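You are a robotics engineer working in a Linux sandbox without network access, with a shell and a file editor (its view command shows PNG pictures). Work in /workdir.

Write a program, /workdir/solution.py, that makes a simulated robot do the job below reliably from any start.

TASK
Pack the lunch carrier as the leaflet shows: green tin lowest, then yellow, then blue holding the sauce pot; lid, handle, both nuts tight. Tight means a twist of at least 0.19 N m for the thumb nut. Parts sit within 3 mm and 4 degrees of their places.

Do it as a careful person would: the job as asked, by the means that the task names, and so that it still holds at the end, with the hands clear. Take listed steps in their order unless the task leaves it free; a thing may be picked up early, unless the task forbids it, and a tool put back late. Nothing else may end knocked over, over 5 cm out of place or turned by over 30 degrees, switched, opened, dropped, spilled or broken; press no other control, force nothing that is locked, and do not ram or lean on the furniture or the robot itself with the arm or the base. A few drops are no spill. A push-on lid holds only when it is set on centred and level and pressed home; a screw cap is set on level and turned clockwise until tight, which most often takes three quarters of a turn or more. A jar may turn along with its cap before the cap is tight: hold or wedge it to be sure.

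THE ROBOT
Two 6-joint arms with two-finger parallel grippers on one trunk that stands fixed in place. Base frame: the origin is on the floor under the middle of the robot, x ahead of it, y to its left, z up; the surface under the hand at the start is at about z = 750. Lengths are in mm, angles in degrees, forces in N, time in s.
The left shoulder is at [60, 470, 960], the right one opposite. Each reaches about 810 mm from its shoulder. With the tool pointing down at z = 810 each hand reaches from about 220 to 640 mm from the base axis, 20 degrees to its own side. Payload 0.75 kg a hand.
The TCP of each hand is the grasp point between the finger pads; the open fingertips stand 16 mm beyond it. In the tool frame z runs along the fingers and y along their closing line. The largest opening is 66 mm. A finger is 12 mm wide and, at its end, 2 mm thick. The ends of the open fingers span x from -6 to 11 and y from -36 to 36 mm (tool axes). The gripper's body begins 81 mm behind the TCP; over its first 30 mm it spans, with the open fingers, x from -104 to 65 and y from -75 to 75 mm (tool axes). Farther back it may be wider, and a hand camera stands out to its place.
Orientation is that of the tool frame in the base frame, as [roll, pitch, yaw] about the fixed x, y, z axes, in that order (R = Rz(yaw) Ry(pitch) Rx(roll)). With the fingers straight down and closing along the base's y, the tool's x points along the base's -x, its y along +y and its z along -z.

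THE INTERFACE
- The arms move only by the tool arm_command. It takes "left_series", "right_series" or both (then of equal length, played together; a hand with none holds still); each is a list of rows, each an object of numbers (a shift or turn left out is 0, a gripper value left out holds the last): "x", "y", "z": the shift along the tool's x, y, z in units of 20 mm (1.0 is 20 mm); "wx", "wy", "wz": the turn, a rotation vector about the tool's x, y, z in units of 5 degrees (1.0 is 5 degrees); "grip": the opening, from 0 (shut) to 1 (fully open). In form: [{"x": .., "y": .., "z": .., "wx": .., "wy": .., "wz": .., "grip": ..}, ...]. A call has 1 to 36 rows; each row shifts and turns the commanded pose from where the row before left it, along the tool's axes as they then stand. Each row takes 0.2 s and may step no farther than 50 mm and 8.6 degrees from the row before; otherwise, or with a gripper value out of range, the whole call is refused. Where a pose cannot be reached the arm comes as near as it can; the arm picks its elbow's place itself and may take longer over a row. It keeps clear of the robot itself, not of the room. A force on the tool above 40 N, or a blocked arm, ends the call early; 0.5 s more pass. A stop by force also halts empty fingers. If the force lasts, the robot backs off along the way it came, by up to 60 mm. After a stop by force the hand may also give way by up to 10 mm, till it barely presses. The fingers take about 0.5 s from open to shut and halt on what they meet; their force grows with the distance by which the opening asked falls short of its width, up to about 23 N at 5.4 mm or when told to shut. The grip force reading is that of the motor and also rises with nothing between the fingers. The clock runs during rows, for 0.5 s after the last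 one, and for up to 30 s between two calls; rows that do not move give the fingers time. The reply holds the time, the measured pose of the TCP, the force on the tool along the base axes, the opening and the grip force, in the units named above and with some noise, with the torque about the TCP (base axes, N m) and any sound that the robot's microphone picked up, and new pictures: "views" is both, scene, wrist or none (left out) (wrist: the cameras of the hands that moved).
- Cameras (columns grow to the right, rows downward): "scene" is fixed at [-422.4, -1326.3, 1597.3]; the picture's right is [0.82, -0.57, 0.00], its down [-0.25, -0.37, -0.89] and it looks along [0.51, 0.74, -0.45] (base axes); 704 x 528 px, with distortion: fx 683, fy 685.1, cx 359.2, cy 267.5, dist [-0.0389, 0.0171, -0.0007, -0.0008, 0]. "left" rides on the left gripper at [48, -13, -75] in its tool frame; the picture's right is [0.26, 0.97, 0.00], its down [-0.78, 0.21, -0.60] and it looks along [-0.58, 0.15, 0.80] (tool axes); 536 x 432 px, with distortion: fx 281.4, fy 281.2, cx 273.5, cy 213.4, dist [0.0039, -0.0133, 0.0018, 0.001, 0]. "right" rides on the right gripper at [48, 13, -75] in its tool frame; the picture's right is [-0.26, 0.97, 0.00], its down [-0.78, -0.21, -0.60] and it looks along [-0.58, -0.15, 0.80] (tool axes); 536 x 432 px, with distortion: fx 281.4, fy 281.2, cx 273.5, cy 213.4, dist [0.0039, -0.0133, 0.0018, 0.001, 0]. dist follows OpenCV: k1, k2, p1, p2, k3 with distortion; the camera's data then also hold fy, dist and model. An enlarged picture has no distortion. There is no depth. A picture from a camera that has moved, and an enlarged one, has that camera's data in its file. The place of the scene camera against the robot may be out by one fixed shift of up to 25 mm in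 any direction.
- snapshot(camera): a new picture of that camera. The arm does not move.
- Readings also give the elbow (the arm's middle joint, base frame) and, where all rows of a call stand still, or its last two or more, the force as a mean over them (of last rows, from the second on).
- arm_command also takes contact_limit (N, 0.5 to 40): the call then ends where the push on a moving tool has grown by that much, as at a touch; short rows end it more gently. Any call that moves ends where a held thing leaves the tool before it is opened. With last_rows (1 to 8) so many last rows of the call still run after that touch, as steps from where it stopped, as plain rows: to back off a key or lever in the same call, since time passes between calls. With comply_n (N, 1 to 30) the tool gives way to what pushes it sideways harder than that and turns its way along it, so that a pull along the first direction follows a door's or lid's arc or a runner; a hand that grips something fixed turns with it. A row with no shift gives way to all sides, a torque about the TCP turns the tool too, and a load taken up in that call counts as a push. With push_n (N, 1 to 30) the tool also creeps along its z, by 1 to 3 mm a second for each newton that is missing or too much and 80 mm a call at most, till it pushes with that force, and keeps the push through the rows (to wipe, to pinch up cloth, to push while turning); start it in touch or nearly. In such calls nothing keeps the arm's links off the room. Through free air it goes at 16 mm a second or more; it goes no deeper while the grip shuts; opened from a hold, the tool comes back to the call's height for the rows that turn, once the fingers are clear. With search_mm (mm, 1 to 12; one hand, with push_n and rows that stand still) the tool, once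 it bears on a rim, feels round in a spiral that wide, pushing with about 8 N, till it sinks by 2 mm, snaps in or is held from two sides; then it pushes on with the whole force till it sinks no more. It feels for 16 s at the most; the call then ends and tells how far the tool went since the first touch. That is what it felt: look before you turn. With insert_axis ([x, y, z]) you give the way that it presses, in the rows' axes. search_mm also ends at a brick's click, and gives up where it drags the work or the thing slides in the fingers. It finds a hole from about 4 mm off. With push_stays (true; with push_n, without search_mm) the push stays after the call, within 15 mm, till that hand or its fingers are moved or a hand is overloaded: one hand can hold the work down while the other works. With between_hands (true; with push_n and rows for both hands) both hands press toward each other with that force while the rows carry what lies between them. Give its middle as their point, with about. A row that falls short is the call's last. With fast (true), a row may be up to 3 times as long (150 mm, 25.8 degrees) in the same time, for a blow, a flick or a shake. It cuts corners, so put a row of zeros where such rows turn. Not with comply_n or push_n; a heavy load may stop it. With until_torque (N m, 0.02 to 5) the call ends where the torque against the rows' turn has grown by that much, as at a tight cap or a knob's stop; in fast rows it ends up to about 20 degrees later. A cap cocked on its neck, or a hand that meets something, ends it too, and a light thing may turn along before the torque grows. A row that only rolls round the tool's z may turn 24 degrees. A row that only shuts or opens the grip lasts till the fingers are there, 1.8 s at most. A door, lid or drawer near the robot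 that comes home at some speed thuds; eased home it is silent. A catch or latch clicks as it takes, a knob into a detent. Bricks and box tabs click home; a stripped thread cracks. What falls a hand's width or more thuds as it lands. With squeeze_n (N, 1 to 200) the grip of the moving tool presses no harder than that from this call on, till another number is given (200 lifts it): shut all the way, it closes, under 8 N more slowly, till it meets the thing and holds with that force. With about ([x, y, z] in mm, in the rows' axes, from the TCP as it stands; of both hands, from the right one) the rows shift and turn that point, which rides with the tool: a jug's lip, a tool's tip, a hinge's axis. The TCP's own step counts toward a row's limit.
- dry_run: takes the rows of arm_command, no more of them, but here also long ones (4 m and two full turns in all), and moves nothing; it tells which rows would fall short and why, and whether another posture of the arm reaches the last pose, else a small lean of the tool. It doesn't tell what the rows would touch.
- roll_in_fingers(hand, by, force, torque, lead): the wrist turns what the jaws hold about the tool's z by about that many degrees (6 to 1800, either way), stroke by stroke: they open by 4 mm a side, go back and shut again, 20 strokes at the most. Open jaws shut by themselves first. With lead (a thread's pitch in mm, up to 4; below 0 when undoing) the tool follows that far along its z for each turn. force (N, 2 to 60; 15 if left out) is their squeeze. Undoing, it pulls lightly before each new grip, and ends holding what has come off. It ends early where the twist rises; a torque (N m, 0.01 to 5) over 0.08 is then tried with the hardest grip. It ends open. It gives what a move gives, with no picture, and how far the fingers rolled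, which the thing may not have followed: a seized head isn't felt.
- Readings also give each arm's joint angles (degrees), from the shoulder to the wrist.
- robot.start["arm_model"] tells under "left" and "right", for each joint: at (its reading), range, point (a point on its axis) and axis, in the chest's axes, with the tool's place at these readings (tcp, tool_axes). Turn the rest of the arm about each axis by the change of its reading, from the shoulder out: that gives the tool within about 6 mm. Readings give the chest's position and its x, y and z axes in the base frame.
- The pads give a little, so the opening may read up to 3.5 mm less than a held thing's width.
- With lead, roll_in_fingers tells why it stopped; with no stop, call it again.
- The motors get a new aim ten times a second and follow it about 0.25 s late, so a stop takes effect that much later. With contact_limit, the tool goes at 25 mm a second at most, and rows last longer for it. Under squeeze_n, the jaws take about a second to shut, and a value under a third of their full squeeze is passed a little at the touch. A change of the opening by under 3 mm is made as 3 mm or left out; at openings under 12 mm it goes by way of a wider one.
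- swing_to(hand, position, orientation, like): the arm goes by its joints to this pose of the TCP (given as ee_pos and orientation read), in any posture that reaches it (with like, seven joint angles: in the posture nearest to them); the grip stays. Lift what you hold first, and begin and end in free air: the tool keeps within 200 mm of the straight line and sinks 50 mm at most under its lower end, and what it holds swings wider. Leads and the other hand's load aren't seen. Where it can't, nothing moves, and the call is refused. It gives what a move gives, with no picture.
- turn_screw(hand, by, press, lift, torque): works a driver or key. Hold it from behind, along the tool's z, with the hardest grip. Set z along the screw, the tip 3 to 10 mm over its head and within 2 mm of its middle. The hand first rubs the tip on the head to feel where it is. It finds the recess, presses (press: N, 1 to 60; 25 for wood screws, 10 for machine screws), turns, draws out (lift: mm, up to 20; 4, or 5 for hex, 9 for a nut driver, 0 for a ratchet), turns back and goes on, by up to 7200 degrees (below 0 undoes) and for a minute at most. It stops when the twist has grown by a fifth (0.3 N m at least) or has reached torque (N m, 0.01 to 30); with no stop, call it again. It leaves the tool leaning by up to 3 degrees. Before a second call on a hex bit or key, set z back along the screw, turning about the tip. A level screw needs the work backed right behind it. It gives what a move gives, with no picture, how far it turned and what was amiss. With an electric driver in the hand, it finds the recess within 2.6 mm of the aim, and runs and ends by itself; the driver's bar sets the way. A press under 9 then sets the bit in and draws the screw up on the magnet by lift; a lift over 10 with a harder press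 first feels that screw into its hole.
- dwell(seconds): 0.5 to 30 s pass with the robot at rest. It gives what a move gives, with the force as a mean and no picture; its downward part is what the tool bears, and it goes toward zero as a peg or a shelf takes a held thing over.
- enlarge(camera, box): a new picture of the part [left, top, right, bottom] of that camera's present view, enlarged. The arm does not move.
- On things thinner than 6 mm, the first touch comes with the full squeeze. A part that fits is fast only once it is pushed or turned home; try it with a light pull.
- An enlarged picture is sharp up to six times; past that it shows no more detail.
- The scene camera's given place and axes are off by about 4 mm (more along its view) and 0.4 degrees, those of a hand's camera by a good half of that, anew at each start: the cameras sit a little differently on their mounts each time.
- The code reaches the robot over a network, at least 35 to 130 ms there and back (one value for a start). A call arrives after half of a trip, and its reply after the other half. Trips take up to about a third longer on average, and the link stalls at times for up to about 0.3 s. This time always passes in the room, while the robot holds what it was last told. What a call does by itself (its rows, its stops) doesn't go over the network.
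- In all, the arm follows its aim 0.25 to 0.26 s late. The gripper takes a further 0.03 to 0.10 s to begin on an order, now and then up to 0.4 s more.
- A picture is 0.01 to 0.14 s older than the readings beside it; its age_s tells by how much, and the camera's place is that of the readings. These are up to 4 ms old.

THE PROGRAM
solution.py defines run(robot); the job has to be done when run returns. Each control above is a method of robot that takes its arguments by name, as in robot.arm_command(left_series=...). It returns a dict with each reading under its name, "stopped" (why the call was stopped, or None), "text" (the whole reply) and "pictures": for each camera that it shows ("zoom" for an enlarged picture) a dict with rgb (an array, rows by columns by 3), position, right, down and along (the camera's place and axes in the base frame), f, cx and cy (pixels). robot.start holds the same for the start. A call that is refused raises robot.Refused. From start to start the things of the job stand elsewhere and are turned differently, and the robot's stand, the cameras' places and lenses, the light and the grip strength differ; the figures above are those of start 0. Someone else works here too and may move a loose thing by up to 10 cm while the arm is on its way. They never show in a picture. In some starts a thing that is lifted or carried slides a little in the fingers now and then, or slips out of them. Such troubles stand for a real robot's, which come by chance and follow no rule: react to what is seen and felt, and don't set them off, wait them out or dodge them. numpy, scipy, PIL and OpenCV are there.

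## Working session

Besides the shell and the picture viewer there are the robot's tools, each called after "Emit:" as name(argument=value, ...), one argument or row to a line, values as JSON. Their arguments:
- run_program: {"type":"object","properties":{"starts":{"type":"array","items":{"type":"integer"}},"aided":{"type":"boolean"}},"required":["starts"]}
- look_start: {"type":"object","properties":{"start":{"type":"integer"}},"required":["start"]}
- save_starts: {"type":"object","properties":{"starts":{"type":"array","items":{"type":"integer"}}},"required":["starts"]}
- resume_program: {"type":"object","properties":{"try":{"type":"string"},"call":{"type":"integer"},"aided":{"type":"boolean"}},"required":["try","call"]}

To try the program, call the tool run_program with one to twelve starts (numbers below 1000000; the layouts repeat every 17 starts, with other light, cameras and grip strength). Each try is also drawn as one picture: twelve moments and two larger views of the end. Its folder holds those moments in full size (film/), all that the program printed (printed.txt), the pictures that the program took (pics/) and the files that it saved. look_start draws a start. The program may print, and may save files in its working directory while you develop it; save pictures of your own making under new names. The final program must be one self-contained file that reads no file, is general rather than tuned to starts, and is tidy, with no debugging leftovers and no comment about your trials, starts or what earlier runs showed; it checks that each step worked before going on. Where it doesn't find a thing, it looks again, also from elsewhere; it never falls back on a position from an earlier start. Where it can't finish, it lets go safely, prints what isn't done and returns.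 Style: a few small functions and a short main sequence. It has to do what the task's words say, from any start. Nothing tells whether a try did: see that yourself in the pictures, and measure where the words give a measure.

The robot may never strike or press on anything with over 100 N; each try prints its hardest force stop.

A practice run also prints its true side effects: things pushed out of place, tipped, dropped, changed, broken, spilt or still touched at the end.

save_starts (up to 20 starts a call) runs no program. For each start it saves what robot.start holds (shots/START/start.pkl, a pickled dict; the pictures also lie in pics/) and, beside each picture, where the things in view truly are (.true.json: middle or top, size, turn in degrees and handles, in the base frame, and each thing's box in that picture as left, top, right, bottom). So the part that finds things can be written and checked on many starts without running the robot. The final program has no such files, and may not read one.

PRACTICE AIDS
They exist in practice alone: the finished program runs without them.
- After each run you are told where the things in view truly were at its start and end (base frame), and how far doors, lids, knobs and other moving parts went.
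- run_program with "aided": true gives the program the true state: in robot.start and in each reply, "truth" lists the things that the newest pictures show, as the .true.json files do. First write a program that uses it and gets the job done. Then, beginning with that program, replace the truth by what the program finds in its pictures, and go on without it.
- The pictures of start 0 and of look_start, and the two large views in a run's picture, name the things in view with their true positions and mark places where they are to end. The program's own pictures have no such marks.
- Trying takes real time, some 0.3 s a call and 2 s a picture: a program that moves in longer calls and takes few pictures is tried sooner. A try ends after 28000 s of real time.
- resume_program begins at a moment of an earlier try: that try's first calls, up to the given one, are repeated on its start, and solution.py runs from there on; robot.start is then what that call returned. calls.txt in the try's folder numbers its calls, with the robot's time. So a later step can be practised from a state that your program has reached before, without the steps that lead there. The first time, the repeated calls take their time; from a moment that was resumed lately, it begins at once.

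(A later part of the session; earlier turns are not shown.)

```bash
cd /workdir && cat src/e_vision.py src/f_world.py src/g_looking.py
```

```text
# ------------------------------------------------------------------------------ pictures

GOOD_FIT = 0.52  # share of a shape's edges that must be found in a picture
Fit = namedtuple("Fit", "T spread share count")


def camera_pose(picture):
    T = pose(picture["position"])
    u, _, v = np.linalg.svd(np.c_[picture["right"], picture["down"], picture["along"]])
    T[:3, :3] = u @ v
    return T


def sample(image, pixels):
    return cv2.remap(image, pixels.astype(np.float32), None, cv2.INTER_LINEAR)


def slopes_of(rgb, blur):
    image = cv2.GaussianBlur(16 * np.sqrt(rgb.astype(np.float32) + 8), (0, 0), blur)
    return [cv2.Sobel(image, -1, dx, 1 - dx, scale=blur / 3.2) for dx in (1, 0)]


def grain_of(rgb, blur):
    """The direction of edges as a doubled angle, of a length up to 1 for clear edges."""
    gx, gy = slopes_of(rgb, blur)
    grain = np.dstack([(gx * gx - gy * gy).sum(2), (2 * gx * gy).sum(2)])
    return grain / (norm(grain, axis=2, keepdims=True) + 15 ** 2)


def doubled(directions):
    x, y = directions.T
    return np.c_[x * x - y * y, 2 * x * y]


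def stencil(pixels, values):
    """A template to slide over an image of two channels, and where its corner lies."""
    pixels = np.round(pixels).astype(int)
    x, y = (pixels - pixels.min(0)).T
    template = np.zeros((y.max() + 1, x.max() + 1, 2), np.float32)
    np.add.at(template, (y, x), values / len(x))
    return template, pixels.min(0)


class View:
    """An undistorted picture, where it was taken, and the bodies that may be in the way."""

    def __init__(self, picture, where, bodies):
        self.rgb, self.where, self.bodies = picture["rgb"], where, bodies
        self.f, self.centre = picture["f"], np.array([picture["cx"], picture["cy"]])
        self.size, self.T = np.array(self.rgb.shape[1::-1]), where()
        self.slopes = {blur: slopes_of(self.rgb, blur) for blur in (1, 1.6)}

    def project(self, points):
        local = apply(inv(self.T), points)
        return self.centre + self.f * local[..., :2] / np.maximum(local[..., 2:], 1)

    def ray(self, pixel):
        return self.T[:3, :3] @ np.r_[pixel - self.centre, self.f]

    def shows(self, points, own=()):
        pixels = self.project(points)
        inside = ((pixels > 3) & (pixels < self.size - 4)).all(1)
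        return inside & in_sight(points, self.T[:3, 3], self.bodies, own)

    def outline(self, shape, T, seen=None):
        """The edge points of a shape that show, their pixels and their normals there."""
        points, directions = shape.edges(apply(inv(T), self.T[:3, 3]))
        seen = self.shows(apply(T, points), [(shape, T)]) if seen is None else seen
        if seen.sum() < 30:
            raise Trouble("out of sight")
        pixels = self.project(apply(T, points[seen]))
        along = unit(self.project(apply(T, (points + directions / 10)[seen])) - pixels)
        return seen, points[seen], pixels, along[:, ::-1] * (-1, 1)

    def match(self, pixels, normals, reach):
        """How far along each normal the nearest clear edge lies, and how sure that is."""
        steps = np.arange(-reach - 1, reach + 1.1, 0.5)
        across = pixels[:, None] + steps[:, None] * normals[:, None]
        gx, gy = (sample(g, across) for g in self.slopes[1 if reach < 5 else 1.6])
        nx, ny = normals[:, None, :1], normals[:, None, 1:]
        slope, askew = norm(gx * nx + gy * ny, axis=2), norm(gy * nx - gx * ny, axis=2)
        before, here, after = slope[:, :-2], slope[:, 1:-1], slope[:, 2:]
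        sure = (here >= before) & (here > after) & (here > 7) & (here > 1.8 * askew[:, 1:-1])
        sure = sure * here / (here + 25)
        best = range(len(pixels)), (sure * np.exp(-(1.5 * steps[1:-1] / reach) ** 2)).argmax(1)
        bend = np.minimum((before - 2 * here + after)[best], -1e-6)
        fine = np.clip((before - after)[best] / bend, -1, 1) / 4
        return steps[best[1] + 1] + fine, sure[best]

    def search(self, shape, poses, reach):
        """Slide each pose over the picture by up to reach (mm); the best fitting come first."""
        eye, found = self.T[:3, 3], []
        reach = int(reach * self.f / norm(poses[0][:3, 3] - eye) / 2) + 1
        grain = np.pad(grain_of(cv2.pyrDown(self.rgb), 1.2), [(reach,) * 2] * 2 + [(0, 0)])
        for T in poses:
            _, _, pixels, normals = self.outline(shape, T)
            template, (x, y) = stencil(pixels / 2, doubled(normals))
            rows, columns = np.add(template.shape[:2], 2 * reach)
            scores = cv2.matchTemplate(grain[y:y + rows, x:x + columns], template, cv2.TM_CCORR)
            _, score, _, best = cv2.minMaxLoc(scores)
            old, new = pixels.mean(0), pixels.mean(0) + 2 * np.subtract(best, reach)
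            found.append((score, swung(T, self.ray(old), self.ray(new), eye)))
        return [T for _, T in sorted(found, key=lambda item: -item[0])]

    def fit(self, shape, start):
        """Draw a pose onto the edges in the picture."""
        T, seen, prior = start, None, np.diag(np.repeat([30.0, 8.0], 3) ** -2)
        for turn, reach in enumerate((10, 8, 6, 4, 3, 3, 2, 2)):
            seen, points, pixels, normals = self.outline(shape, T, seen if turn % 3 else None)
            miss, sure = self.match(pixels, normals, reach)
            local = inv(self.T) @ T
            pull = np.c_[self.f * normals, ((self.centre - pixels) * normals).sum(1)]
            pull = pull / apply(local, points)[:, 2:] @ local[:3, :3]
            J, step = np.c_[pull, np.radians(np.cross(points, pull))], np.zeros(6)
            for width in (0.6, 0.6, 0.3, 0.3, 0.3):
                weight = sure * (2 / reach / (1 + ((miss - J @ step) / reach / width) ** 2)) ** 2
                spread = inv(J.T * weight @ J + prior)
                step = spread @ (J.T * weight @ miss + prior @ six(inv(T) @ start))
            T = nudged(T, step)
        return Fit(T, spread, np.mean((sure > 0) & (abs(miss - J @ step) < 1)), len(miss))

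    def find(self, shape, poses, reach, tries):
        """The best fit near any of the poses, if it is a good one."""
        try:
            fits = [self.fit(shape, T) for T in self.search(shape, poses, reach)[:tries]]
        except Trouble:
            return None
        best = max(fits, key=lambda fit: (fit.share - GOOD_FIT) * fit.count)
        return best if best.share > GOOD_FIT else None

    def misfit(self, where, fit):
        """How far a guess is from a fit in this picture, in standard errors."""
        depth = np.r_[0.002 * apply(inv(fit.T), self.T[:3, 3]), 0, 0, 0]
        spread = 2 * fit.spread + np.outer(depth, depth) + np.diag(np.repeat([0.1, 0.15], 3) ** 2)
        scale, seen, camera = inv(np.linalg.cholesky(spread)), inv(fit.T) @ self.T, self.where
        return (lambda: scale @ six(seen @ inv(camera()) @ where())), (camera @ where).index


def in_sight(points, eye, bodies, own=()):
    """Which points no body hides from the eye; own bodies are those they lie on."""
    clear, middle = np.ones(len(points), bool), points.mean(0)
    size, ray = norm(points - middle, axis=1).max(), middle - eye
    for grow, group in ((-0.25, own), (1.5, bodies)):
        for shape, T in group:
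            off = apply(T, shape.middle) - eye
            if norm(off - ray * np.clip(off @ ray / (ray @ ray), 0, 1)) < size + shape.size:
                clear &= ~shape.hides(apply(inv(T), points), apply(inv(T), eye), grow)
    return clear


def share_in_view(camera, subject, bodies, own=()):
    """How much of the edges of a subject (shape and pose) a hand's camera would see."""
    (shape, T), eye = subject, camera[:3, 3]
    points = apply(T, shape.edges(apply(inv(T), eye))[0][::5])
    x, y, z = apply(inv(camera), points).T
    return np.mean((abs(x) < 0.85 * z) & (abs(y) < 0.7 * z) & in_sight(points, eye, bodies, own))


# ---------------------------------------------------------------- the workplace as a whole

CLEAR = 18  # kept from everything on the way
SPARE = 4  # kept from other things by the fingers at work
BACK = 55  # from where the hand takes a last look and comes straight in


class Lost(Trouble):
    """A thing is not where it should be."""

    def __init__(self, thing):
        super().__init__(f"lost the {thing.name}")
        self.thing = thing


class Thing:
    def __init__(self, name, shape, hue=None):
        self.name, self.shape, self.hue = name, shape, hue
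        self.local, self.holder, self.flat, self.sights = None, None, False, 0

    @property
    def where(self):
        return self.holder.where @ self.local if self.holder else self.local


class World:
    def __init__(self, robot):
        self.robot, self.belief, self.dice = robot, Belief(), np.random.default_rng(0)
        self.arms = left, right = [Arm(robot, side, self.belief) for side in ("left", "right")]
        left.other, right.other = right, left
        self.board, self.frame = Thing("board", BOARD), Thing("frame", FRAME)
        self.parts = [Thing("green tin", TIN, 135), Thing("yellow tin", TIN, 45),
                      Thing("blue tin", TIN, 215), Thing("sauce pot", POT, 0), Thing("lid", LID),
                      Thing("handle", HANDLE), Thing("nut", NUT, 42), Thing("nut", NUT, 42)]
        self.things = [self.frame, *self.parts]

    def put(self, thing, T, holder=None):
        """From now on the thing is about at T, and rides with its holder."""
        thing.local = self.belief.near(inv(holder.where()) @ T if holder else T, 15, 15)
        thing.holder, thing.flat, thing.sights = holder, False, 0

    def missing(self, shape=None):
        return [t for t in self.things if not t.local and shape in (None, t.shape)]

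    def stacked(self):
        return [thing for thing in self.parts if thing.holder is self.frame]

    @contextmanager
    def imagining(self, gone):
        """Plan for a while as if some things were not there."""
        things, self.things = self.things, [t for t in self.things if t not in gone]
        yield
        self.things = things

    def board_pose(self):
        return self.board.where() if self.board.local else pose((440, 0, BOARD_TOP))

    def bodies(self, *without):
        """The shapes and poses of all things and arms but the given ones."""
        known = [t for t in self.things if t.local and t not in without]
        arms = [arm.bodies(arm.q, arm.width)[:2] for arm in self.arms if arm not in without]
        return sum(arms, [(thing.shape, thing.where()) for thing in known])

    def cloud(self, *without):
        skins = [apply(T, shape.skin) for shape, T in self.bodies(*without)]
        return np.vstack([np.zeros((0, 3)), *skins])

    def clearance(self, bodies, cloud, fingertips=True):
        """How far bodies are from a cloud, the table, the trunk and what is behind the board."""
        points = np.vstack([apply(T, shape.skin) for shape, T in bodies])
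        points = points[fingertips | (norm(points - bodies[0][1][:3, 3], axis=1) > 45)]
        x, y, z = apply(inv(self.board_pose()), points).T
        behind = x - BOARD_HALF[0] - 0.4 * z
        leaflet = np.max([abs(y) - 200, 20 - behind, z - 250], axis=0)
        trunk = np.maximum(points[:, 0] - 205, points[:, 2] - 835)
        room = np.min([z, leaflet, 100 - behind, trunk])
        return min(room, *(shape.gap(T, cloud) for shape, T in bodies))


def sweep(arm, start, end):
    """Joint angles from one posture to another that keep what the hand holds upright."""
    count = int(abs((end - start) / [3, 3, 4, 6, 6, 6]).max()) + 1
    path = list(np.linspace(start, end, count + 1)[1:])
    if arm.load:
        ups = np.linspace(arm.links(start)[5][2, :3], arm.links(end)[5][2, :3], count + 1)[1:]
        for i, up in enumerate(ups):
            *_, wrist, tool = arm.links(path[i])
            path[i] = arm.solve(swung(tool, tool[:3, :3] @ up, Z, wrist[:3, 3]))
    return path


def lifted(arm, q, height):
    """The posture with the hand higher, and drawn in where the arm is too short for that."""
    T = raised(arm.links(q)[5], height)
    wrist = T[:3, 3] - HAND * T[:3, 2] - arm.shoulder
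    return arm.solve(pose(-unit(wrist) * max(0, norm(wrist) - 602)) @ T) if height else q


def route(world, arm, goal):
    """The lowest clear way to a posture, or None."""
    cloud = world.cloud(arm, arm.load)

    def gap(q):
        return world.clearance(arm.bodies(q, arm.width), cloud)

    needed = min(CLEAR, gap(arm.goal) - 2, gap(goal) - 2)
    for height in (220, 280, 340) if world.missing() else (0, 90, 130, 170, 220, 280, 340):
        top = BOARD_TOP + height
        above = [lifted(arm, q, max(0, top - arm.links(q)[5][2, 3])) for q in (arm.goal, goal)]
        stops = [arm.goal, *above, goal]
        path = [q for a, b in zip(stops, stops[1:]) for q in [*sweep(arm, a, b), b] if a is not b]
        smooth = abs(np.diff([arm.goal, *path], axis=0)).max() < 25
        if smooth and all(gap(q) > needed for q in path):
            return path
    return None


def travel(world, arm, goal):
    path = route(world, arm, goal)
    if path is None:
        raise Trouble(f"no clear way for the {arm.side} arm")
    arm.follow(path)


def park(world, arm):
    rest = np.array([5, -12, 100, 0, 75, 0])
    if abs(arm.goal - rest).max() > 3:
        travel(world, arm, rest)


# ------------------------------------------------------------------------------- looking


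def face(world, arm, centre, subjects, heights, distances, merit=lambda q, eye: 0):
    """Bring a hand's camera to where it sees much of the subjects (thing and pose) at a centre.

    heights is the range of angles above the table; merit may favour some postures or places.
    """
    cloud, bodies = world.cloud(arm), world.bodies(arm, *(thing for thing, _ in subjects))
    subjects, choices = [(thing.shape, T) for thing, T in subjects], []
    low, high = np.transpose([(0, 360), heights, (0, 360), distances])
    for bearing, height, roll, distance in world.dice.uniform(low, high, (3000, 4)):
        camera = pose(centre, bearing * Z) @ pose(turn=(90 + height) * Y)
        camera = camera @ pose(-distance * Z, roll * Z)
        q = arm.joints(camera @ inv(arm.gaze))
        if q is None or q[2] < 32 or q[4] < 25 or world.clearance(arm.bodies(q, OPEN), cloud) < 40:
            continue
        others = bodies + arm.bodies(q, OPEN)[:1]
        shows = sum(np.log(share_in_view(camera, s, others, subjects) + 0.01) for s in subjects)
        choices.append((shows + merit(q, camera[:3, 3]) - abs(q - arm.goal).max() / 500, q))
        if len(choices) == 70:
            break
    arm.grip(OPEN)
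    for _, q in sorted(choices, key=lambda choice: -choice[0])[:8]:
        path = route(world, arm, q)
        if path:
            return arm.follow(path + [q])
    raise Trouble(f"the {arm.side} hand finds no place to look from")


def snap(world, arm, thing=None, T=None, margin=0):
    """A picture from a hand: the whole view, or enlarged on the thing if it were at T."""
    lens = world.robot.start["pictures"][arm.side]
    size = np.array(lens["rgb"].shape[1::-1])
    corner, zoom = np.zeros(2), 1
    if thing:
        local = apply(inv(arm.where() @ arm.mount) @ T, thing.shape.skin)
        scale = lens["f"] / np.maximum(local[:, 2:], 30)
        pixels = np.clip((lens["cx"], lens["cy"]) + scale * local[:, :2], 0, size)
        zoom = np.clip((size / (np.ptp(pixels, axis=0) + 2 * margin * scale.mean())).min(), 1, 6)
        corner = np.clip((pixels.min(0) + pixels.max(0) - size / zoom) / 2, 0, size - size / zoom)
    box = np.round([*corner, *(corner + size / zoom)]).tolist()
    picture = world.robot.enlarge(camera=arm.side, box=box)["pictures"]["zoom"]
    return View(picture, arm.camera(picture), world.bodies(thing))


def note(world, arm, thing, view, fit):
    """Take in a sighting, as of a thing that has moved if it does not agree with those before."""
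    if not (thing.local and world.belief.accept(*view.misfit(thing.where, fit))):
        world.put(thing, fit.T, thing.holder)
        world.belief.accept(*view.misfit(thing.where, fit))
    if not thing.holder and not thing.flat:
        where = thing.where
        thing.flat = world.belief.accept(
            lambda: (where()[2, [0, 1, 3]] - (0, 0, BOARD_TOP)) / (0.001, 0.001, 0.15),
            where.index, surprise=25)
    thing.sights += 1
    arm.sights += 1
    return True


def look(world, arm, thing, reach=12):
    """Look for a thing within some mm of where it should be; tells whether it was seen."""
    view, shape = snap(world, arm, thing, thing.where(), reach), thing.shape
    turns = [0 * Z, *(degrees * axis for degrees in (-5, 5) for axis in (X, Y, Z))]
    poses = [thing.where() @ pose(shape.middle, turn) @ pose(-shape.middle) for turn in turns]
    fit = view.find(shape, poses, reach, 2)
    return bool(fit) and note(world, arm, thing, view, fit)


def measure(world, arm, things):
    """Look at things anew from two sides at least, until their sightings agree."""
    centre, sides = apply(things[0].where(), things[0].shape.middle), []
    for thing in things:
        world.put(thing, thing.where(), thing.holder)

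    def apart(_, eye):
        side = unit((eye - centre) * (1, 1, 0))
        return 2.5 * min([0.85] + [norm(np.cross(side, other)) for other in sides[-2:]])

    for _ in range(5):
        subjects = [(thing, thing.where()) for thing in things]
        face(world, arm, centre - 20 * Z, subjects, (15, 55), (240, 360), apart)
        sides.append(unit(((arm.where() @ arm.gaze)[:3, 3] - centre) * (1, 1, 0)))
        if all([look(world, arm, t) for t in things]) and all(t.sights > 1 for t in things):
            return
        arm.other.check_load()
    raise Lost(min(things, key=lambda thing: thing.sights))
```

```bash
cd /workdir && cat src/h_finding.py src/i_planning.py
```

```text
# ------------------------------------------------------------------------------- finding

MAP_CORNER, MAP_SIZE, MAP_STEP = np.array([130, -680]), (680, 320), 2
SEEN_FROM_ABOVE = {
    TIN: (Shape().circle(51, 42), None), LID: (Shape().circle(52, 8), None),
    FRAME: (Shape().circle(56, 5), None),
    HANDLE: (Shape().slab(oblong(-79, 79, 10), 6, 8).circle(4, 8, 68).circle(4, 8, -68), None),
    POT: (Shape().circle(18, 21), -25), NUT: (Shape().circle(13, 10), 50),
}


def top_view(view, height):
    """The picture as a map of the plane at that height over the board; blank where not seen."""
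    y, x = np.indices(MAP_SIZE) * MAP_STEP + MAP_CORNER[::-1, None, None]
    view.T = view.where()
    pixels = view.project(np.dstack([x, y, np.full(MAP_SIZE, BOARD_TOP + height)]))
    inside = ((pixels > 0) & (pixels < view.size - 1)).all(2, keepdims=True)
    return np.where(inside, sample(view.rgb, pixels), np.nan)


def slide(image, points, values):
    """The mean agreement of a map with values at points, for each place of their origin."""
    template, corner = stencil(points / MAP_STEP, values)
    edges = [(-c, c + n - 1) for c, n in zip(corner[::-1], template.shape)]
    image = np.pad(np.nan_to_num(image).astype(np.float32), [*edges, (0, 0)])
    return cv2.matchTemplate(image, template, cv2.TM_CCORR)


def yellow_oblong(images):
    """The pose at which the board's outline best borders on less yellow surroundings."""
    rises = np.array([np.dstack(slopes_of(image, 3)) for image in images])
    rises /= norm(rises, axis=3, keepdims=True) + 30
    rises = np.nansum(rises, 0) / (np.isfinite(rises).sum(0) + 0.5)
    fits = []
    for yaw in np.arange(-15, 15.1, 0.75):
        turn = pose(turn=yaw * Z)
        points, inward = apply(turn, BOARD.skin), apply(turn, np.cross(Z, BOARD.wires[:, 3:6]))
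        _, score, _, place = cv2.minMaxLoc(slide(rises, points[:, :2], inward[:, :2]))
        fits.append((score, yaw, place))
    _, yaw, place = max(fits)
    return pose((*(MAP_CORNER + np.multiply(place, MAP_STEP)), BOARD_TOP), yaw * Z)


def find_board(views):
    """A second pass leaves out what is much duller than the board, such as the table's edge."""
    images = [np.maximum(top_view(view, 0) @ (0, 1, -0.8), 0) for view in views]
    x, y = ((yellow_oblong(images)[:2, 3] - MAP_CORNER) / MAP_STEP).astype(int)
    middles = [np.r_[0, i[max(y - 150, 0):y + 150, max(x - 40, 0):x + 40].flat] for i in images]
    return yellow_oblong([np.maximum(i, 0.65 * np.nanmedian(m)) for i, m in zip(images, middles)])


def tint(rgb):
    """Hue as the angle of a complex number, and strength of colour as its length."""
    return rgb @ np.exp(2j * np.pi / 3 * np.arange(3)) / (rgb.max(-1) + 20)


def hunches(view, shape):
    """Places in a picture that look like the shape from above, the likeliest first."""
    outline, hue = SEEN_FROM_ABOVE[shape]
    image = top_view(view, outline.skin[0, 2])
    grain, scores = grain_of(image, 1.2), 0
    for yaw in range(0, 180, 5 if shape is HANDLE else 180):
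        turn = pose(turn=yaw * Z)[:2, :2].T
        normals = -doubled(outline.wires[:, 3:5] @ turn)
        scores = np.maximum(scores, slide(grain, outline.wires[:, :2] @ turn, normals))
    colour = tint(cv2.GaussianBlur(np.nan_to_num(image), (0, 0), 3))
    if shape is not TIN:
        like = 0.5 - abs(colour) if hue is None else np.real(colour * np.exp(-1j * np.radians(hue)))
        scores = scores * np.clip(0.4 + 2 * like, 0, 1)
    peaks = np.argwhere((scores == cv2.dilate(scores, np.ones((21, 21)))) & (scores > 0.25))
    return [(scores[y, x], np.r_[MAP_CORNER + MAP_STEP * np.array([x, y]), BOARD_TOP])
            for y, x in sorted(peaks, key=lambda peak: -scores[tuple(peak)])]


def attitudes(shape, place):
    """The ways in which a thing may lie at a place."""
    if shape not in (NUT, POT):
        return [pose(place, yaw * Z) for yaw in range(0, 180, 4)]
    turns = [0 * X, 180 * X, *np.vstack([ring(tilt, 0, count=12) for tilt in (22, 45, 90)])]
    return [pose(place + shape.middle, turn) @ pose(-shape.middle) for turn in turns]


def hue_fits(view, thing, T):
    """Whether the thing's paint has its colour: on the lugs and wall of a tin, else all over."""
    if thing.hue is None:
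        return True
    points = np.r_[ring(9, 14), ring(13, 9)] if thing.shape is NUT else ring(12, 23)
    if thing.shape is TIN:
        points = np.r_[ring(7.5, 35, ROD_X), ring(7.5, 35, -ROD_X), ring(52, 15), ring(52, 30)]
    points = apply(T, points)
    colours = tint(sample(view.rgb, view.project(points)[None])[0].astype(float))
    colour = colours[view.shows(points, [(thing.shape, T)])].sum()
    return abs(np.angle(colour * np.exp(-1j * np.radians(thing.hue)), deg=True)) < 30


def identify(world, arm, wanted, place):
    """Look closely at a place for one of the wanted things, all of one shape."""
    shape = wanted[0].shape
    view = snap(world, arm, wanted[0], pose(place), 20)
    fit = view.find(shape, attitudes(shape, place), 16, 5)
    if fit and abs(apply(fit.T, shape.skin)[:, 2].min() - BOARD_TOP) < 10 + 20 / (1 + arm.sights):
        for thing in wanted:
            if hue_fits(view, thing, fit.T):
                return note(world, arm, thing, view, fit)
    return False


def scan(world, arm, centre, shapes):
    """Look down on a part of the table for missing things of these shapes."""
    face(world, arm, centre, [(world.board, world.board_pose())], (65, 90), (370, 430))
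    view = snap(world, arm)
    check_some(world, arm, 1)
    for shape in shapes:
        view.bodies, tries = world.bodies(), 0
        for score, place in hunches(view, shape) if world.missing(shape) else []:
            beside = abs(apply(inv(world.board_pose()), place)[:2]) - BOARD_HALF
            near = norm(place - centre) < 330 and (beside.max() < 70 or not world.board.local)
            likely = score > (0.3 if shape in (NUT, POT) else 0.45) + 0.03 * tries
            shows = view.shows(place + ring(shape.size / 2, 8)).mean() > 0.8
            if world.missing(shape) and near and likely and shows and tries < 3:
                identify(world, arm, world.missing(shape), place)
                tries += 1
    return view


def search(world, around=None):
    """Scan the board, from ever new places, until all things are found."""
    first = 0 if around is None else apply(inv(world.board_pose()), around)[1]
    for along in [first, *sorted((-330, -120, 120, 330), key=lambda y: abs(y - first))] * 3:
        if not world.missing():
            return
        centre = apply(world.board_pose(), (0, along, 0))
        arm = min(world.arms, key=lambda a: norm(a.shoulder - centre))
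        park(world, arm.other)
        scan(world, arm, centre, SEEN_FROM_ABOVE)
    if world.missing():
        raise Trouble("cannot find: " + ", ".join(thing.name for thing in world.missing()))


def check_some(world, arm, count):
    """Look at some of the large known things in view, to learn how the camera truly stands."""
    camera = arm.where() @ arm.gaze
    ranked = []
    for thing in world.things:
        if thing.local and thing.shape.size > 50:
            subject = thing.shape, thing.where()
            share = share_in_view(camera, subject, world.bodies(thing))
            ranked.append((share - norm(camera[:3, 3] - subject[1][:3, 3]) / 1500, thing))
    for rank, thing in sorted(ranked, key=lambda item: -item[0])[:count]:
        if rank > 0.45:
            look(world, arm, thing, 12 + 40 / (1 + arm.sights / 3))


def calibrate(world, arm):
    """Look at the things from postures as unlike as can be."""
    large = [thing for thing in world.things if thing.shape in (TIN, LID, FRAME)]
    near = sorted(large, key=lambda thing: norm(thing.where()[:3, 3] - arm.shoulder))[:3]
    visited = [arm.goal]
    for thing in near + near[1::-1]:
        T = thing.where()
        face(world, arm, apply(T, thing.shape.middle), [(thing, T)], (30, 85), (200, 330),
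             lambda q, _: min(norm((q - p) / [60, 60, 80, 60, 50, 120]) for p in visited))
        visited.append(arm.goal)
        check_some(world, arm, 2)
    park(world, arm)


def survey(world):
    """Find the board and all things, and learn the errors of both arms."""
    views = []
    for arm in world.arms:
        park(world, arm)
    for arm in world.arms:
        for y in (340, 110):
            centre = apply(world.board_pose(), (0, -y * arm.sign, 0))
            views.append(scan(world, arm, centre, (TIN, FRAME, LID)))
        park(world, arm)
    world.put(world.board, find_board(views))
    search(world)
    for arm in world.arms:
        park(world, arm.other)
        calibrate(world, arm)
    world.put(world.board, find_board(views))


# ------------------------------------------------------------------------------ planning

ROD_REACH = 556  # from a shoulder, with the hand upright over the end of a rod
LIFT = 30
Move = namedtuple("Move", "arm grasp goal")


@lru_cache(None)
def grasps(shape):
    """Tool poses in a thing's own frame, the most upright ones first."""
    if shape is TIN:
        bearings = [b for b in range(0, 360, 15) if 40 < b % 180 < 140]
        holds = [(apply(pose(turn=b * Z), (51, 0, 35)), b + 90) for b in bearings]
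    elif shape is FRAME:
        holds = [((x, 0, 125), yaw) for x in (ROD_X, -ROD_X) for yaw in (90, 70, 110)]
    elif shape is LID:
        holds = [((66, 0, 14.5), 0), ((-66, 0, 14.5), 0)]
    elif shape is HANDLE:
        holds = [((0, 0, 36), 0)]
    else:
        holds = [((0, 0, 12.5 if shape is NUT else 20), yaw) for yaw in range(0, 180, 15)]
    pad = pose((0 if shape is NUT else 2.5, 0, 8), 180 * X)
    return [pose(point, (yaw + flip) * Z) @ pose(turn=lean * Y) @ inv(pad)
            for lean in (0, 15, -15, 30, -30, 44, -44) for point, yaw in holds for flip in (0, 180)]


def opening_for(shape):
    return GRIP_WIDTH[shape] + (14 if shape in (NUT, POT) else 20)


def ease(world, arm, shape, tool, height, cloud):
    """The room (mm) left to a hand that comes down from a height to a pose and lets go there."""
    poses = [*(raised(tool, h) for h in np.linspace(height, 0, 2 + int(height / 50))),
             tool @ pose(-BACK * Z)]
    hand, room = hand_shape(round(opening_for(shape))), 12
    for T in poses:
        q = arm.joints(T)
        if q is None or room < SPARE:
            return 0
        bodies = [(hand, T), (FOREARM, arm.links(q)[2])]
        room = min(room, world.clearance(bodies, cloud, False), *(q - LOWEST), *(HIGHEST - q))
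    return room


def holds(world, thing, T, height=LIFT, among=None):
    """The ways (worth, arm, grasp) to hold a thing that is at T, the best first."""
    cloud, found = world.cloud(thing, *world.arms), []
    among = among or [(0, arm, grasp) for arm in world.arms for grasp in grasps(thing.shape)]
    for worth, arm, grasp in among:
        room = ease(world, arm, thing.shape, T @ grasp, height, cloud)
        if room >= SPARE:
            found.append((worth - 40 / room - angle(grasp[:3, 2], -Z) / 15, arm, grasp))
    return sorted(found, key=lambda hold: -hold[0])


def standing(thing):
    """The pose by which to take a thing.  Set down a little askew, a round one rights itself."""
    T = thing.where()
    if thing.shape not in (NUT, POT):
        return T
    pivot, up = apply(T, thing.shape.middle), T[:3, 2]
    return pose(pivot, unit(np.cross(up, Z)) * min(angle(up, Z), 15)) @ pose(-pivot) @ T


def best_move(world, thing, takes, goals, height=LIFT):
    """The best of the ways to take a thing that also serves to put it at one of the goals."""
    moves = [(worth, Move(arm, grasp, goal)) for goal in goals if takes
             for worth, arm, grasp in holds(world, thing, goal, height, takes)[:1]]
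    return max(moves, key=lambda move: move[0])[1] if moves else None


def footprint(shape, poses):
    """The centres and radii of circles that cover the shape at each of the poses."""
    along = np.array([0, -66, -44, -22, 22, 44, 66] if shape.size > 50 else [0])
    radii = np.where(along == 0, max(shape.skin[:, 1].max(), 15), 15)
    return poses[..., None, :2, 3] + along[:, None] * poses[..., None, :2, 0], radii


def overlap(shape, poses, other, T):
    """At which poses a shape would be too near another for the fingers."""
    (a, radii), (b, other_radii) = footprint(shape, poses), footprint(other, T)
    gaps = norm(a[..., None, :] - b, axis=-1) - radii[:, None] - other_radii
    return gaps.min((-1, -2)) < 18


@lru_cache(None)
def board_grid(shape):
    yaws = range(0, 360, 15 if shape.size > 50 else 45)
    grid = product(range(-80, 81, 8), range(-400, 401, 16), yaws)
    poses = np.array([pose((x, y, 0), yaw * Z) for x, y, yaw in grid])
    centres, radii = footprint(shape, poses)
    return poses[(abs(centres) + 0.6 * radii[:, None] < BOARD_HALF - (8, 25)).all((1, 2))]


def spots(world, thing):
    """Poses for a thing all over the board, and how many other things are in the way of each."""
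    poses = world.board_pose() @ board_grid(thing.shape)
    others = world.bodies(thing, *world.arms, *world.stacked())
    return poses, sum(overlap(thing.shape, poses, *other) for other in others)


def in_the_way(world, thing, T):
    loose = [t for t in world.things if t is not thing and not t.holder]
    return [t for t in loose if overlap(thing.shape, T, t.shape, t.where())]


def reach(arm, poses):
    return norm(poses[..., :2, 3] - apply(arm.seat(), arm.shoulder)[:2], axis=-1)


def detour(thing, poses):
    """A cost for how far a thing has to be carried and turned."""
    T = thing.where()
    turn = 1 - poses[:, :3, 0] @ T[:3, 0]
    return norm(poses[:, :3, 3] - T[:3, 3], axis=1) / 400 + turn / 2


def cheapest(poses, costs):
    """Poses by rising cost, leaving out those very like one given before."""
    costs = np.array(costs, float)
    while costs.min() < 100:
        T = poses[costs.argmin()]
        yield T
        costs[norm(apply(T, 60 * X) - poses[:, :3] @ (60, 0, 0, 1), axis=1) < 22] += 0.5
        costs[(poses == T).all((1, 2))] = np.inf


def rods_in_reach(world, poses, spare):
    ends = [poses @ pose(x * X) for x in (ROD_X, -ROD_X)]
    nearer = np.min([[reach(arm, T) for T in ends] for arm in world.arms], 0)
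    return nearer.max(0) < ROD_REACH - spare
```

```bash
cd /workdir && cat src/j_handling.py src/k_job.py dev/mock.py dev/mk.py dev/log.py dev/t_survey.py
```

```text
# ------------------------------------------------------------------------------ handling


def go_to(world, arm, T):
    q = arm.joints(T)
    if q is None:
        raise Trouble(f"out of the {arm.side} arm's reach")
    travel(world, arm, q)
    arm.check_load()


def settle(arm, T, points, within, way=Z):
    """Come to a pose, always by the same run-up, until points of the tool are that near across."""
    start = pose(15 * way) @ T
    path = [arm.joints(start), *arm.line(start, T, 3.1)]
    for attempt in range(10):
        arm.follow(arm.line(arm.tool(arm.goal), start, 16) + path, learn=0.6 if attempt else 1)
        miss = apply(arm.where(), points) - apply(T, points)
        if norm(np.cross(miss, way), axis=1).max() < within and abs(miss @ way).max() < 1.5:
            return
        within *= 1.07
    raise Trouble(f"the {arm.side} hand does not get to its place")


def pick(world, thing, move):
    """Take a last look at a thing, grip it and lift it."""
    arm, planned = move.arm, standing(thing) @ move.grasp
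    park(world, arm.other)
    arm.grip(OPEN)
    go_to(world, arm, planned @ pose(-BACK * Z))
    if not look(world, arm, thing):
        raise Lost(thing)
    tool = standing(thing) @ move.grasp
    if norm(six(inv(planned) @ tool)) > 8:
        raise Trouble(f"the {thing.name} has moved")
    arm.grip(opening_for(thing.shape))
    arm.glide(tool @ pose(-25 * Z), 8)
    settle(arm, tool, [10 * Z], 1.2, -tool[:3, 2])
    arm.grip(0)
    arm.load = thing
    world.put(thing, thing.where(), arm)
    arm.check_load()
    arm.glide(raised(tool, LIFT))
    arm.check_load()


def let_go(world, arm, holder=None):
    thing, arm.load = arm.load, None
    world.put(thing, thing.where(), holder)
    arm.grip(opening_for(thing.shape))
    arm.glide(arm.tool(arm.goal) @ pose(-0.8 * BACK * Z), 8)


def set_down(world, arm, tool):
    """Bring the tool to a pose at which its load stands on the board, and let go."""
    thing = arm.load
    go_to(world, arm, raised(tool, LIFT))
    arm.glide(raised(tool, 12))
    arm.glide(raised(tool, -1), 3, learn=0)
    arm.check_load()
    let_go(world, arm)
    T = thing.where()
    if angle(T[:3, 2], Z) < 30:
        world.put(thing, raised(swung(T, T[:3, 2], Z, T[:3, 3]), BOARD_TOP - T[2, 3]))
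    arm.grip(OPEN)
    if not look(world, arm, thing):
        raise Lost(thing)


def shift(world, thing, cost, suits=lambda T: True, patience=40):
    """Take a step toward having a thing at the cheapest spot on the board that suits.

    That is to move it there, or first to move away what lies there.  False if neither can be done.
    """
    takes = holds(world, thing, standing(thing))
    poses, crowd = spots(world, thing)
    for T in islice(cheapest(poses, cost(poses, crowd) + detour(thing, poses)), patience):
        blockers = in_the_way(world, thing, T)
        with world.imagining(blockers):
            move = best_move(world, thing, takes, [T])
            if not (move and suits(T)):
                continue
        if not blockers:
            pick(world, thing, move)
            set_down(world, move.arm, T @ move.grasp)
            return True
        if shift(world, blockers[0],
                 lambda others, n: 100 * (n + overlap(blockers[0].shape, others, thing.shape, T))):
            return True
    return False


# ------------------------------------------------------------------------------- the job

SEATS = {"green tin": 5.6, "yellow tin": 44.6, "blue tin": 83.6, "sauce pot": 90,
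         "lid": 121.5, "handle": 141.5, "nut": 149.5}  # heights over the foot of the frame
HOVER = 30


def seats(world, part):
    """The poses in the frame at which a part may end."""
    height = SEATS[part.name]
    if part.shape is not NUT:
        return [pose(height * Z, yaw * Z) for yaw in range(0, 360, 90 if part.shape is POT else 180)]
    taken = [np.sign(thing.local()[0, 3]) for thing in world.stacked() if thing.shape is NUT]
    return [pose((end * ROD_X, 0, height), yaw * Z)
            for end in (1, -1) if end not in taken for yaw in range(0, 360, 60)]


def entry_height(part):
    """How far above its seat a part meets the rods, or the pot the rim of its tin."""
    return 40 if part.shape is POT else ROD_TOP - SEATS[part.name] - HOLE_FOOT[part.shape]


def bring_frame_in_reach(world):
    """Take a step toward having the frame where each rod can be reached from straight above."""
    def cost(poses, crowd):
        farther = np.max([reach(arm, poses) for arm in world.arms], 0)
        return 100 * ~rods_in_reach(world, poses, 4) + crowd + farther / 150

    if not shift(world, world.frame, cost):
        raise Trouble("no place for the frame within reach")


def plan_fitting(world, part):
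    """The move that puts a part on; or None, after a step that makes such a move possible."""
    goals, height = [world.frame.where() @ seat for seat in seats(world, part)], entry_height(part)
    ways = [(0, arm, grasp) for arm in world.arms for grasp in grasps(part.shape)
            if part.shape is not NUT or angle(grasp[:3, 2], -Z) < 1]
    if angle(part.where()[:3, 2], Z) < (20 if part.shape.size > 50 else 6):
        takes = holds(world, part, standing(part), LIFT, ways)
        move = best_move(world, part, takes, goals, height + HOVER)
        if move:
            return move
    gives = sum((holds(world, part, goal, height + HOVER, ways) for goal in goals), [])
    arms = {hold[1] for hold in gives[:1] + holds(world, part, standing(part))[:1]}

    def cost(poses, crowd):
        return crowd + sum(np.maximum(reach(arm, poses), 520) for arm in arms) / 100

    if not (gives and shift(world, part, cost, lambda T: holds(world, part, T, LIFT, gives))):
        raise Trouble(f"no way to bring the {part.name} to the frame")
    return None


def tool_for(world, part, seat, height):
    """The tool pose that holds a part at a height above its seat."""
    return world.frame.where() @ raised(seat, height) @ inv(part.local())


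def off_seat(world, part, seat):
    """How far a part is beside its seat, how far above it, and how much it is tilted."""
    T = inv(world.frame.where() @ seat) @ part.where()
    points = np.outer((1, -1), X) * ROD_X * (part.shape.size > 50)
    return norm((apply(T, points) - points)[:, :2], axis=1).max(), T[2, 3], angle(T[:3, 2], Z)


def line_up(world, arm, part, seat):
    """Hold a part just over the ends of the rods, as seen by the other hand."""
    entry = entry_height(part)
    arm.glide(tool_for(world, part, seat, entry + 14))
    measure(world, arm.other, [part, world.frame])
    holes = apply(part.local(), np.outer((1, -1), X) * ROD_X * (part.shape.size > 50))
    settle(arm, tool_for(world, part, seat, entry + 2), holes, 0.5)
    arm.check_load()


def lower(world, arm, part, seat, start):
    """Let a part down onto its seat, keeping to the line of the rods, and let go."""
    for height in np.linspace(start, 6, int(start / 30) + 2)[1:]:
        arm.glide(tool_for(world, part, seat, height), 4, learn=0.6)
    arm.glide(tool_for(world, part, seat, -2), 3, learn=0)
    let_go(world, arm, world.frame)


def slide_on(world, arm, part, seat):
    """Thread a part on the rods; the other hand sees whether they have gone in."""
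    inside = entry_height(part) - 10
    for _ in range(5):
        line_up(world, arm, part, seat)
        arm.glide(tool_for(world, part, seat, inside), 3, learn=0)
        if look(world, arm.other, part):
            _, height, tilt = off_seat(world, part, seat)
            if height + ROD_X * np.radians(tilt) < inside + 6:
                return lower(world, arm, part, seat, inside)
    raise Trouble(f"the {part.name} does not go on the rods")


def fit_part(world, part):
    """Take one step toward having the part in its place."""
    if world.missing():
        return search(world)
    if not rods_in_reach(world, world.frame.where(), 0) and not world.stacked():
        return bring_frame_in_reach(world)
    move = plan_fitting(world, part)
    if move:
        seat = inv(world.frame.where()) @ move.goal
        pick(world, part, move)
        go_to(world, move.arm, tool_for(world, part, seat, entry_height(part) + HOVER))
        slide_on(world, move.arm, part, seat)


# kinematic dry run of the planner on the true layouts
import sys; sys.path.insert(0,'/workdir/dev')
from off import *
import json
def layout(s):
    seen={}
    for f in glob.glob(f'/workdir/shots/{s}/pics/*.true.json'):
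        d=json.load(open(f))
        for t in (d if isinstance(d,list) else d.get('things',d)): seen[(t['name'],tuple(t['centre']))]=t
    return list(seen.values())
def follow(a,path,learn=1,**k): a.q=a.goal=path[-1];a.reading=a.links(a.q)[5];a.rows=getattr(a,'rows',0)+len(path)
def grip(a,o,**k): a.opening=o;a.width=o
def check(a):
    if a.load: a.width=GRIP_WIDTH[a.load.shape]
Arm.follow=follow;Arm.grip=grip;Arm.check_load=check
def look(w,a,t,reach=0): t.sights+=1;return True
sol.look=look
out=[]
_pick=sol.pick
def pick(w,t,m):
    out.append('%s:%s%d>(%d,%d,%d)'%(t.name.split()[0],m.arm.side[0],angle(m.grasp[:3,2],-Z),*six(m.goal)[[0,1,5]]) if m.goal[2,3]<760 else '%s:%s%d'%(t.name.split()[0].upper(),m.arm.side[0],angle(m.grasp[:3,2],-Z)));_pick(w,t,m)
sol.pick=pick
if hasattr(sol,'screw_on'): sol.screw_on=sol.slide_on
jig=float(os.environ.get('JIG',0))
for s in map(int,sys.argv[1:]):
    rng=np.random.default_rng(s);t0=time.time();st=pickle.load(open(f'/workdir/shots/{s%17}/start.pkl','rb'));w=World(type('R',(),{'start':st}));out.clear()
    TT=layout(s%17);b=[t for t in TT if 'bamboo' in t['name']][0];w.put(w.board,pose([*b['centre'][:2],758],(b['yaw']+90)*Z))
    for a in w.arms: w.belief.x[a.errors[12:15]]=rng.normal(0,5,3)*(s>16)
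    for t in TT:
        for th in w.missing():
            if t['name'].replace(' food','').endswith(th.name) and 'pitcher' not in t['name']:
                T=pose(t['centre'],t['tilt']*np.sign(t['centre'][0]-b['centre'][0])*Y)@pose(-t['size'][2]/2*Z,t['yaw']*Z);w.put(th,T);break
    if jig:
        th=w.things[rng.integers(9)]
        for _ in range(50):
            T=pose(np.r_[rng.uniform(-jig,jig,2),0])@th.where()
            if not in_the_way(w,th,T) and abs(T[0,3]-b['centre'][0])<115: w.put(th,T);break
    try:
        for a in w.arms: park(w,a)
        for part in w.parts:
            for k in range(8):
                if part.holder is w.frame: break
                fit_part(w,part)
            else: raise Trouble('too many')
    except Trouble as e: out.append('!!! %s'%e)
    print(s,len(out),' '.join(out),'| %.0fs'%(time.time()-t0),flush=True)
import glob,sys
def source(): return ''.join(open(f).read() for f in sorted(glob.glob('/workdir/src/[a-z]_*.py')))
if __name__=='__main__':
    s=source()
    open('/workdir/dev/sol.py','w').write(s)
    for f in sys.argv[1:]: s+='\n\n'+open('/workdir/dev/'+f).read()
    open('/workdir/solution.py','w').write(s.rstrip()+'\n')
import pickle, time, os, sys
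np.set_printoptions(precision=2,suppress=True,linewidth=200)
cv2.setNumThreads(1)
try:
    import threadpoolctl; threadpoolctl.threadpool_limits(1)
except Exception: pass
class Log:
    def __init__(s,robot): s.r=robot;s.start=robot.start;s.Refused=robot.Refused;s.f=open('log.pkl','wb');s.n=0;s.t=0;s.dump('start',{},robot.start)
    def dump(s,name,kw,r):
        pickle.dump((s.n,name,kw,{k:(v if k!='pictures' else {c:{a:(b if a!='rgb' else cv2.imencode('.jpg',b,[1,97,cv2.IMWRITE_JPEG_SAMPLING_FACTOR,cv2.IMWRITE_JPEG_SAMPLING_FACTOR_444])[1]) for a,b in p.items()} for c,p in v.items()}) for k,v in r.items()}),s.f);s.f.flush()
    def __getattr__(s,name):
        def call(**kw):
            r=getattr(s.r,name)(**kw);s.n+=1;s.t=r.get('time_s',s.t);s.last=r;s.dump(name,kw,r)
            return r
        return call
def run(robot):
    robot=Log(robot);w=World(robot)
    for a in w.arms: a.follow(sweep(a,a.goal,lifted(a,a.goal,max(0,1060-a.reading[2,3])))+sweep(a,lifted(a,a.goal,max(0,1060-a.reading[2,3])),np.array([5,-12,100,0,75,0])))
    B=[t for t in robot.start['truth'] if 'bamboo' in t['name']][0]['centre']
    for a in w.arms:
        for c in ((440,-280*a.sign),(B[0],B[1]-330*a.sign),(B[0],B[1]-100*a.sign)):
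            t=time.process_time()
            face(w,a,np.array([*c,758.]),[(w.board,pose((c[0],0 if c[0]==440 else B[1],758)))],(65,90),(390,430))
            snap(w,a);print(a.side,a.q,a.reading[:3,3],round(time.process_time()-t,1))
        park(w,a)
```

View /workdir/start0/pics/000_scene.png

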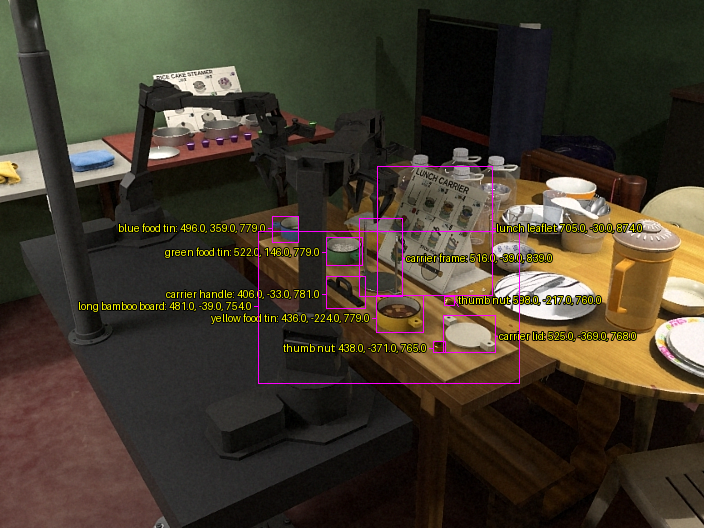

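```bash
cd /workdir && cat dev/off.py dev/util.py && ls runs shots && cat shots/0/pics/*right*.true.json | head -c 3000; ls runs/012* | head -30
```

```text
import os; os.environ['OMP_NUM_THREADS']='1'
import sys,pickle,time,glob; sys.path.insert(0,'/workdir/dev')
from sol import *
import sol
from util import readlog,pic,sheet,scatter,lines
np.set_printoptions(precision=2,suppress=True,linewidth=200)
SH={'tin':TIN,'lid':LID,'handle':HANDLE,'frame':FRAME,'nut':NUT,'pot':POT};NM={v:k for k,v in SH.items()}
def draw(v,sh,T,k=2,im=None):
    im=cv2.resize(v.rgb,None,fx=k,fy=k,interpolation=cv2.INTER_CUBIC) if im is None else im
    try: _,P,U,N=v.outline(sh,T)
    except Trouble: return im
    d,w=v.match(U,N,2)
    for u,n,dd,ww in zip(U,N,d,w):
        t=np.array([n[1],-n[0]])*1.5;f=lambda p:tuple(int(x) for x in ((p+.5)*k-.5)*16)
        cv2.line(im,f(u-t),f(u+t),(0,255,255) if ww>0 and abs(dd)<1 else (255,0,255),1,cv2.LINE_AA,4)
    return im
def truths(L):
    out={}
    for n,name,kw,r in L:
        for t in r.get('truth') or []:
            if any(t['name'].endswith(k) for k in ('food tin','carrier lid','handle','frame','nut','sauce pot','board')): out[(t['name'],round(t['centre'][1]/25) if 'nut' in t['name'] else 0)]=t
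    return list(out.values())
import pickle, cv2, numpy as np
def readlog(path,decode=True):
    out=[]
    with open(path,'rb') as f:
        while True:
            try: out.append(pickle.load(f))
            except (EOFError,pickle.UnpicklingError): break
    return out
def pic(p):
    p=dict(p)
    if p['rgb'].ndim!=3: p['rgb']=cv2.imdecode(p['rgb'],1)
    return p
def sheet(ims,out,cols=4,w=400,labels=None):
    ims=[cv2.resize(i,(w,int(i.shape[0]*w/i.shape[1])),interpolation=cv2.INTER_AREA) for i in ims]
    H=max(i.shape[0] for i in ims);M=np.zeros((H*((len(ims)+cols-1)//cols),w*cols,3),np.uint8)
    for k,i in enumerate(ims):
        i=i.copy()
        if labels:
            cv2.putText(i,str(labels[k]),(3,14),0,.45,(0,0,0),3);cv2.putText(i,str(labels[k]),(3,14),0,.45,(0,255,255),1)
        M[(k//cols)*H:(k//cols)*H+i.shape[0],(k%cols)*w:(k%cols+1)*w]=i
    cv2.imwrite(out,M[...,::-1])
def scatter(x,y,lim=None,size=330,line=False):
    x=np.asarray(x);y=np.asarray(y)
    lim=lim or (x.min(),x.max(),y.min(),y.max());im=np.full((size,size,3),255,np.uint8)
    f=lambda a,b:(int(10+(a-lim[0])/(lim[1]-lim[0]+1e-9)*(size-20)),int(size-10-(b-lim[2])/(lim[3]-lim[2]+1e-9)*(size-20)))
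    cv2.line(im,f(lim[0],0),f(lim[1],0),(200,200,200));cv2.line(im,f(0,lim[2]),f(0,lim[3]),(200,200,200))
    for a,b in zip(x,y): cv2.circle(im,f(a,b),2,(200,0,0),-1)
    cv2.putText(im,'x %.2f..%.2f y %.2f..%.2f'%tuple(lim),(3,size-2),0,.4,(0,0,0))
    return im
def lines(ys,size=(300,660),lim=None,title=''):
    cols=[(0,0,0),(220,0,0),(0,0,220),(0,160,0),(200,0,200),(0,170,170),(200,140,0)]
    ys=[np.asarray(y,float) for y in ys];lo,hi=lim or (min(np.nanmin(y) for y in ys),max(np.nanmax(y) for y in ys));im=np.full(size+(3,),255,np.uint8)
    f=lambda i,b,n:(int(10+i/max(n-1,1)*(size[1]-20)),int(np.clip(size[0]-10-(b-lo)/(hi-lo+1e-9)*(size[0]-20),-1e4,1e4)))
    cv2.line(im,f(0,0,2),f(1,0,2),(200,200,200))
    for y,c in zip(ys,cols):
        P=np.array([f(i,b,len(y)) for i,b in enumerate(y)]);cv2.polylines(im,[P],False,c)
        for p in P: cv2.circle(im,tuple(int(v) for v in p),2,c,-1)
    cv2.putText(im,'%s %.2f..%.2f'%(title,lo,hi),(3,12),0,.4,(0,0,0));return im
runs:
002_start1
003_start1
004_start1
005_start1
005_start5
005_start8
006_start1
007_start1
007_start9
008_start1
009_start1
010_start1
011_start17
012_start18
012_start20
012_start21
012_start22
012_start23
012_start24
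012_start27
012_start29
012_start30
012_start31
012_start32

shots:
0
1
10
11
12
13
14
15
16
2
3
4
5
6
7
8
9
{"time_s": 0.0, "things": [{"name": "carrier frame", "centre": [516.0, -39.0, 839.0], "size": [156.0, 112.0, 162.0], "yaw": -90.0, "tilt": 0, "foot_top_z": [758.0, 920.0], "box": [348, 114, 442, 236]}, {"name": "green food tin", "centre": [522.0, 146.0, 779.0], "size": [158.0, 104.0, 43.0], "yaw": -90.0, "tilt": 0, "foot_top_z": [758.0, 801.0], "box": [502, 93, 556, 137]}, {"name": "yellow food tin", "centre": [436.0, -224.0, 779.0], "size": [158.0, 104.0, 43.0], "yaw": -90.0, "tilt": 0, "foot_top_z": [758.0, 801.0], "box": [203, 87, 330, 177]}, {"name": "blue food tin", "centre": [496.0, 359.0, 779.0], "size": [158.0, 104.0, 43.0], "yaw": 138.0, "tilt": 0, "foot_top_z": [758.0, 801.0]}, {"name": "red sauce pot", "centre": [416.0, 167.0, 769.0], "size": [36.0, 36.0, 23.0], "yaw": 19.0, "tilt": 0, "foot_top_z": [758.0, 781.0]}, {"name": "carrier lid", "centre": [525.0, -369.0, 768.0], "size": [158.0, 104.0, 20.0], "yaw": -90.0, "tilt": 0, "foot_top_z": [758.0, 778.0], "box": [158, 174, 237, 231]}, {"name": "carrier handle", "centre": [406.0, -33.0, 781.0], "size": [158.0, 20.0, 46.0], "yaw": -90.0, "tilt": 0, "foot_top_z": [758.0, 804.0], "box": [347, 46, 486, 96]}, {"name": "thumb nut", "centre": [438.0, -371.0, 765.0], "size": [26.0, 26.0, 14.0], "yaw": -126.0, "tilt": 0, "foot_top_z": [758.0, 772.0], "box": [150, 144, 171, 164]}, {"name": "thumb nut", "centre": [598.0, -217.0, 760.0], "size": [26.0, 26.0, 14.0], "yaw": -46.0, "tilt": 39, "foot_top_z": [744.0, 777.0], "box": [283, 215, 299, 227]}, {"name": "long bamboo board", "centre": [481.0, -39.0, 754.0], "size": [860.0, 215.0, 8.0], "yaw": -90.0, "tilt": 0, "foot_top_z": [750.0, 758.0], "box": [70, 9, 557, 235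]}, {"name": "lunch leaflet", "centre": [705.0, -30.0, 874.0], "size": [280.0, 183.0, 248.0], "yaw": -88.0, "tilt": 0, "foot_top_z": [750.0, 998.0], "box": [318, 206, 530, 421]}]}runs/012_start18:
calls.txt
film
film.png
log.pkl
pics
printed.txt
solution.py

runs/012_start20:
calls.txt
film
film.png
log.pkl
pics
printed.txt
solution.py

runs/012_start21:
calls.txt
film
film.png
log.pkl
pics
printed.txt
solution.py

runs/012_start22:
calls.txt
film
```

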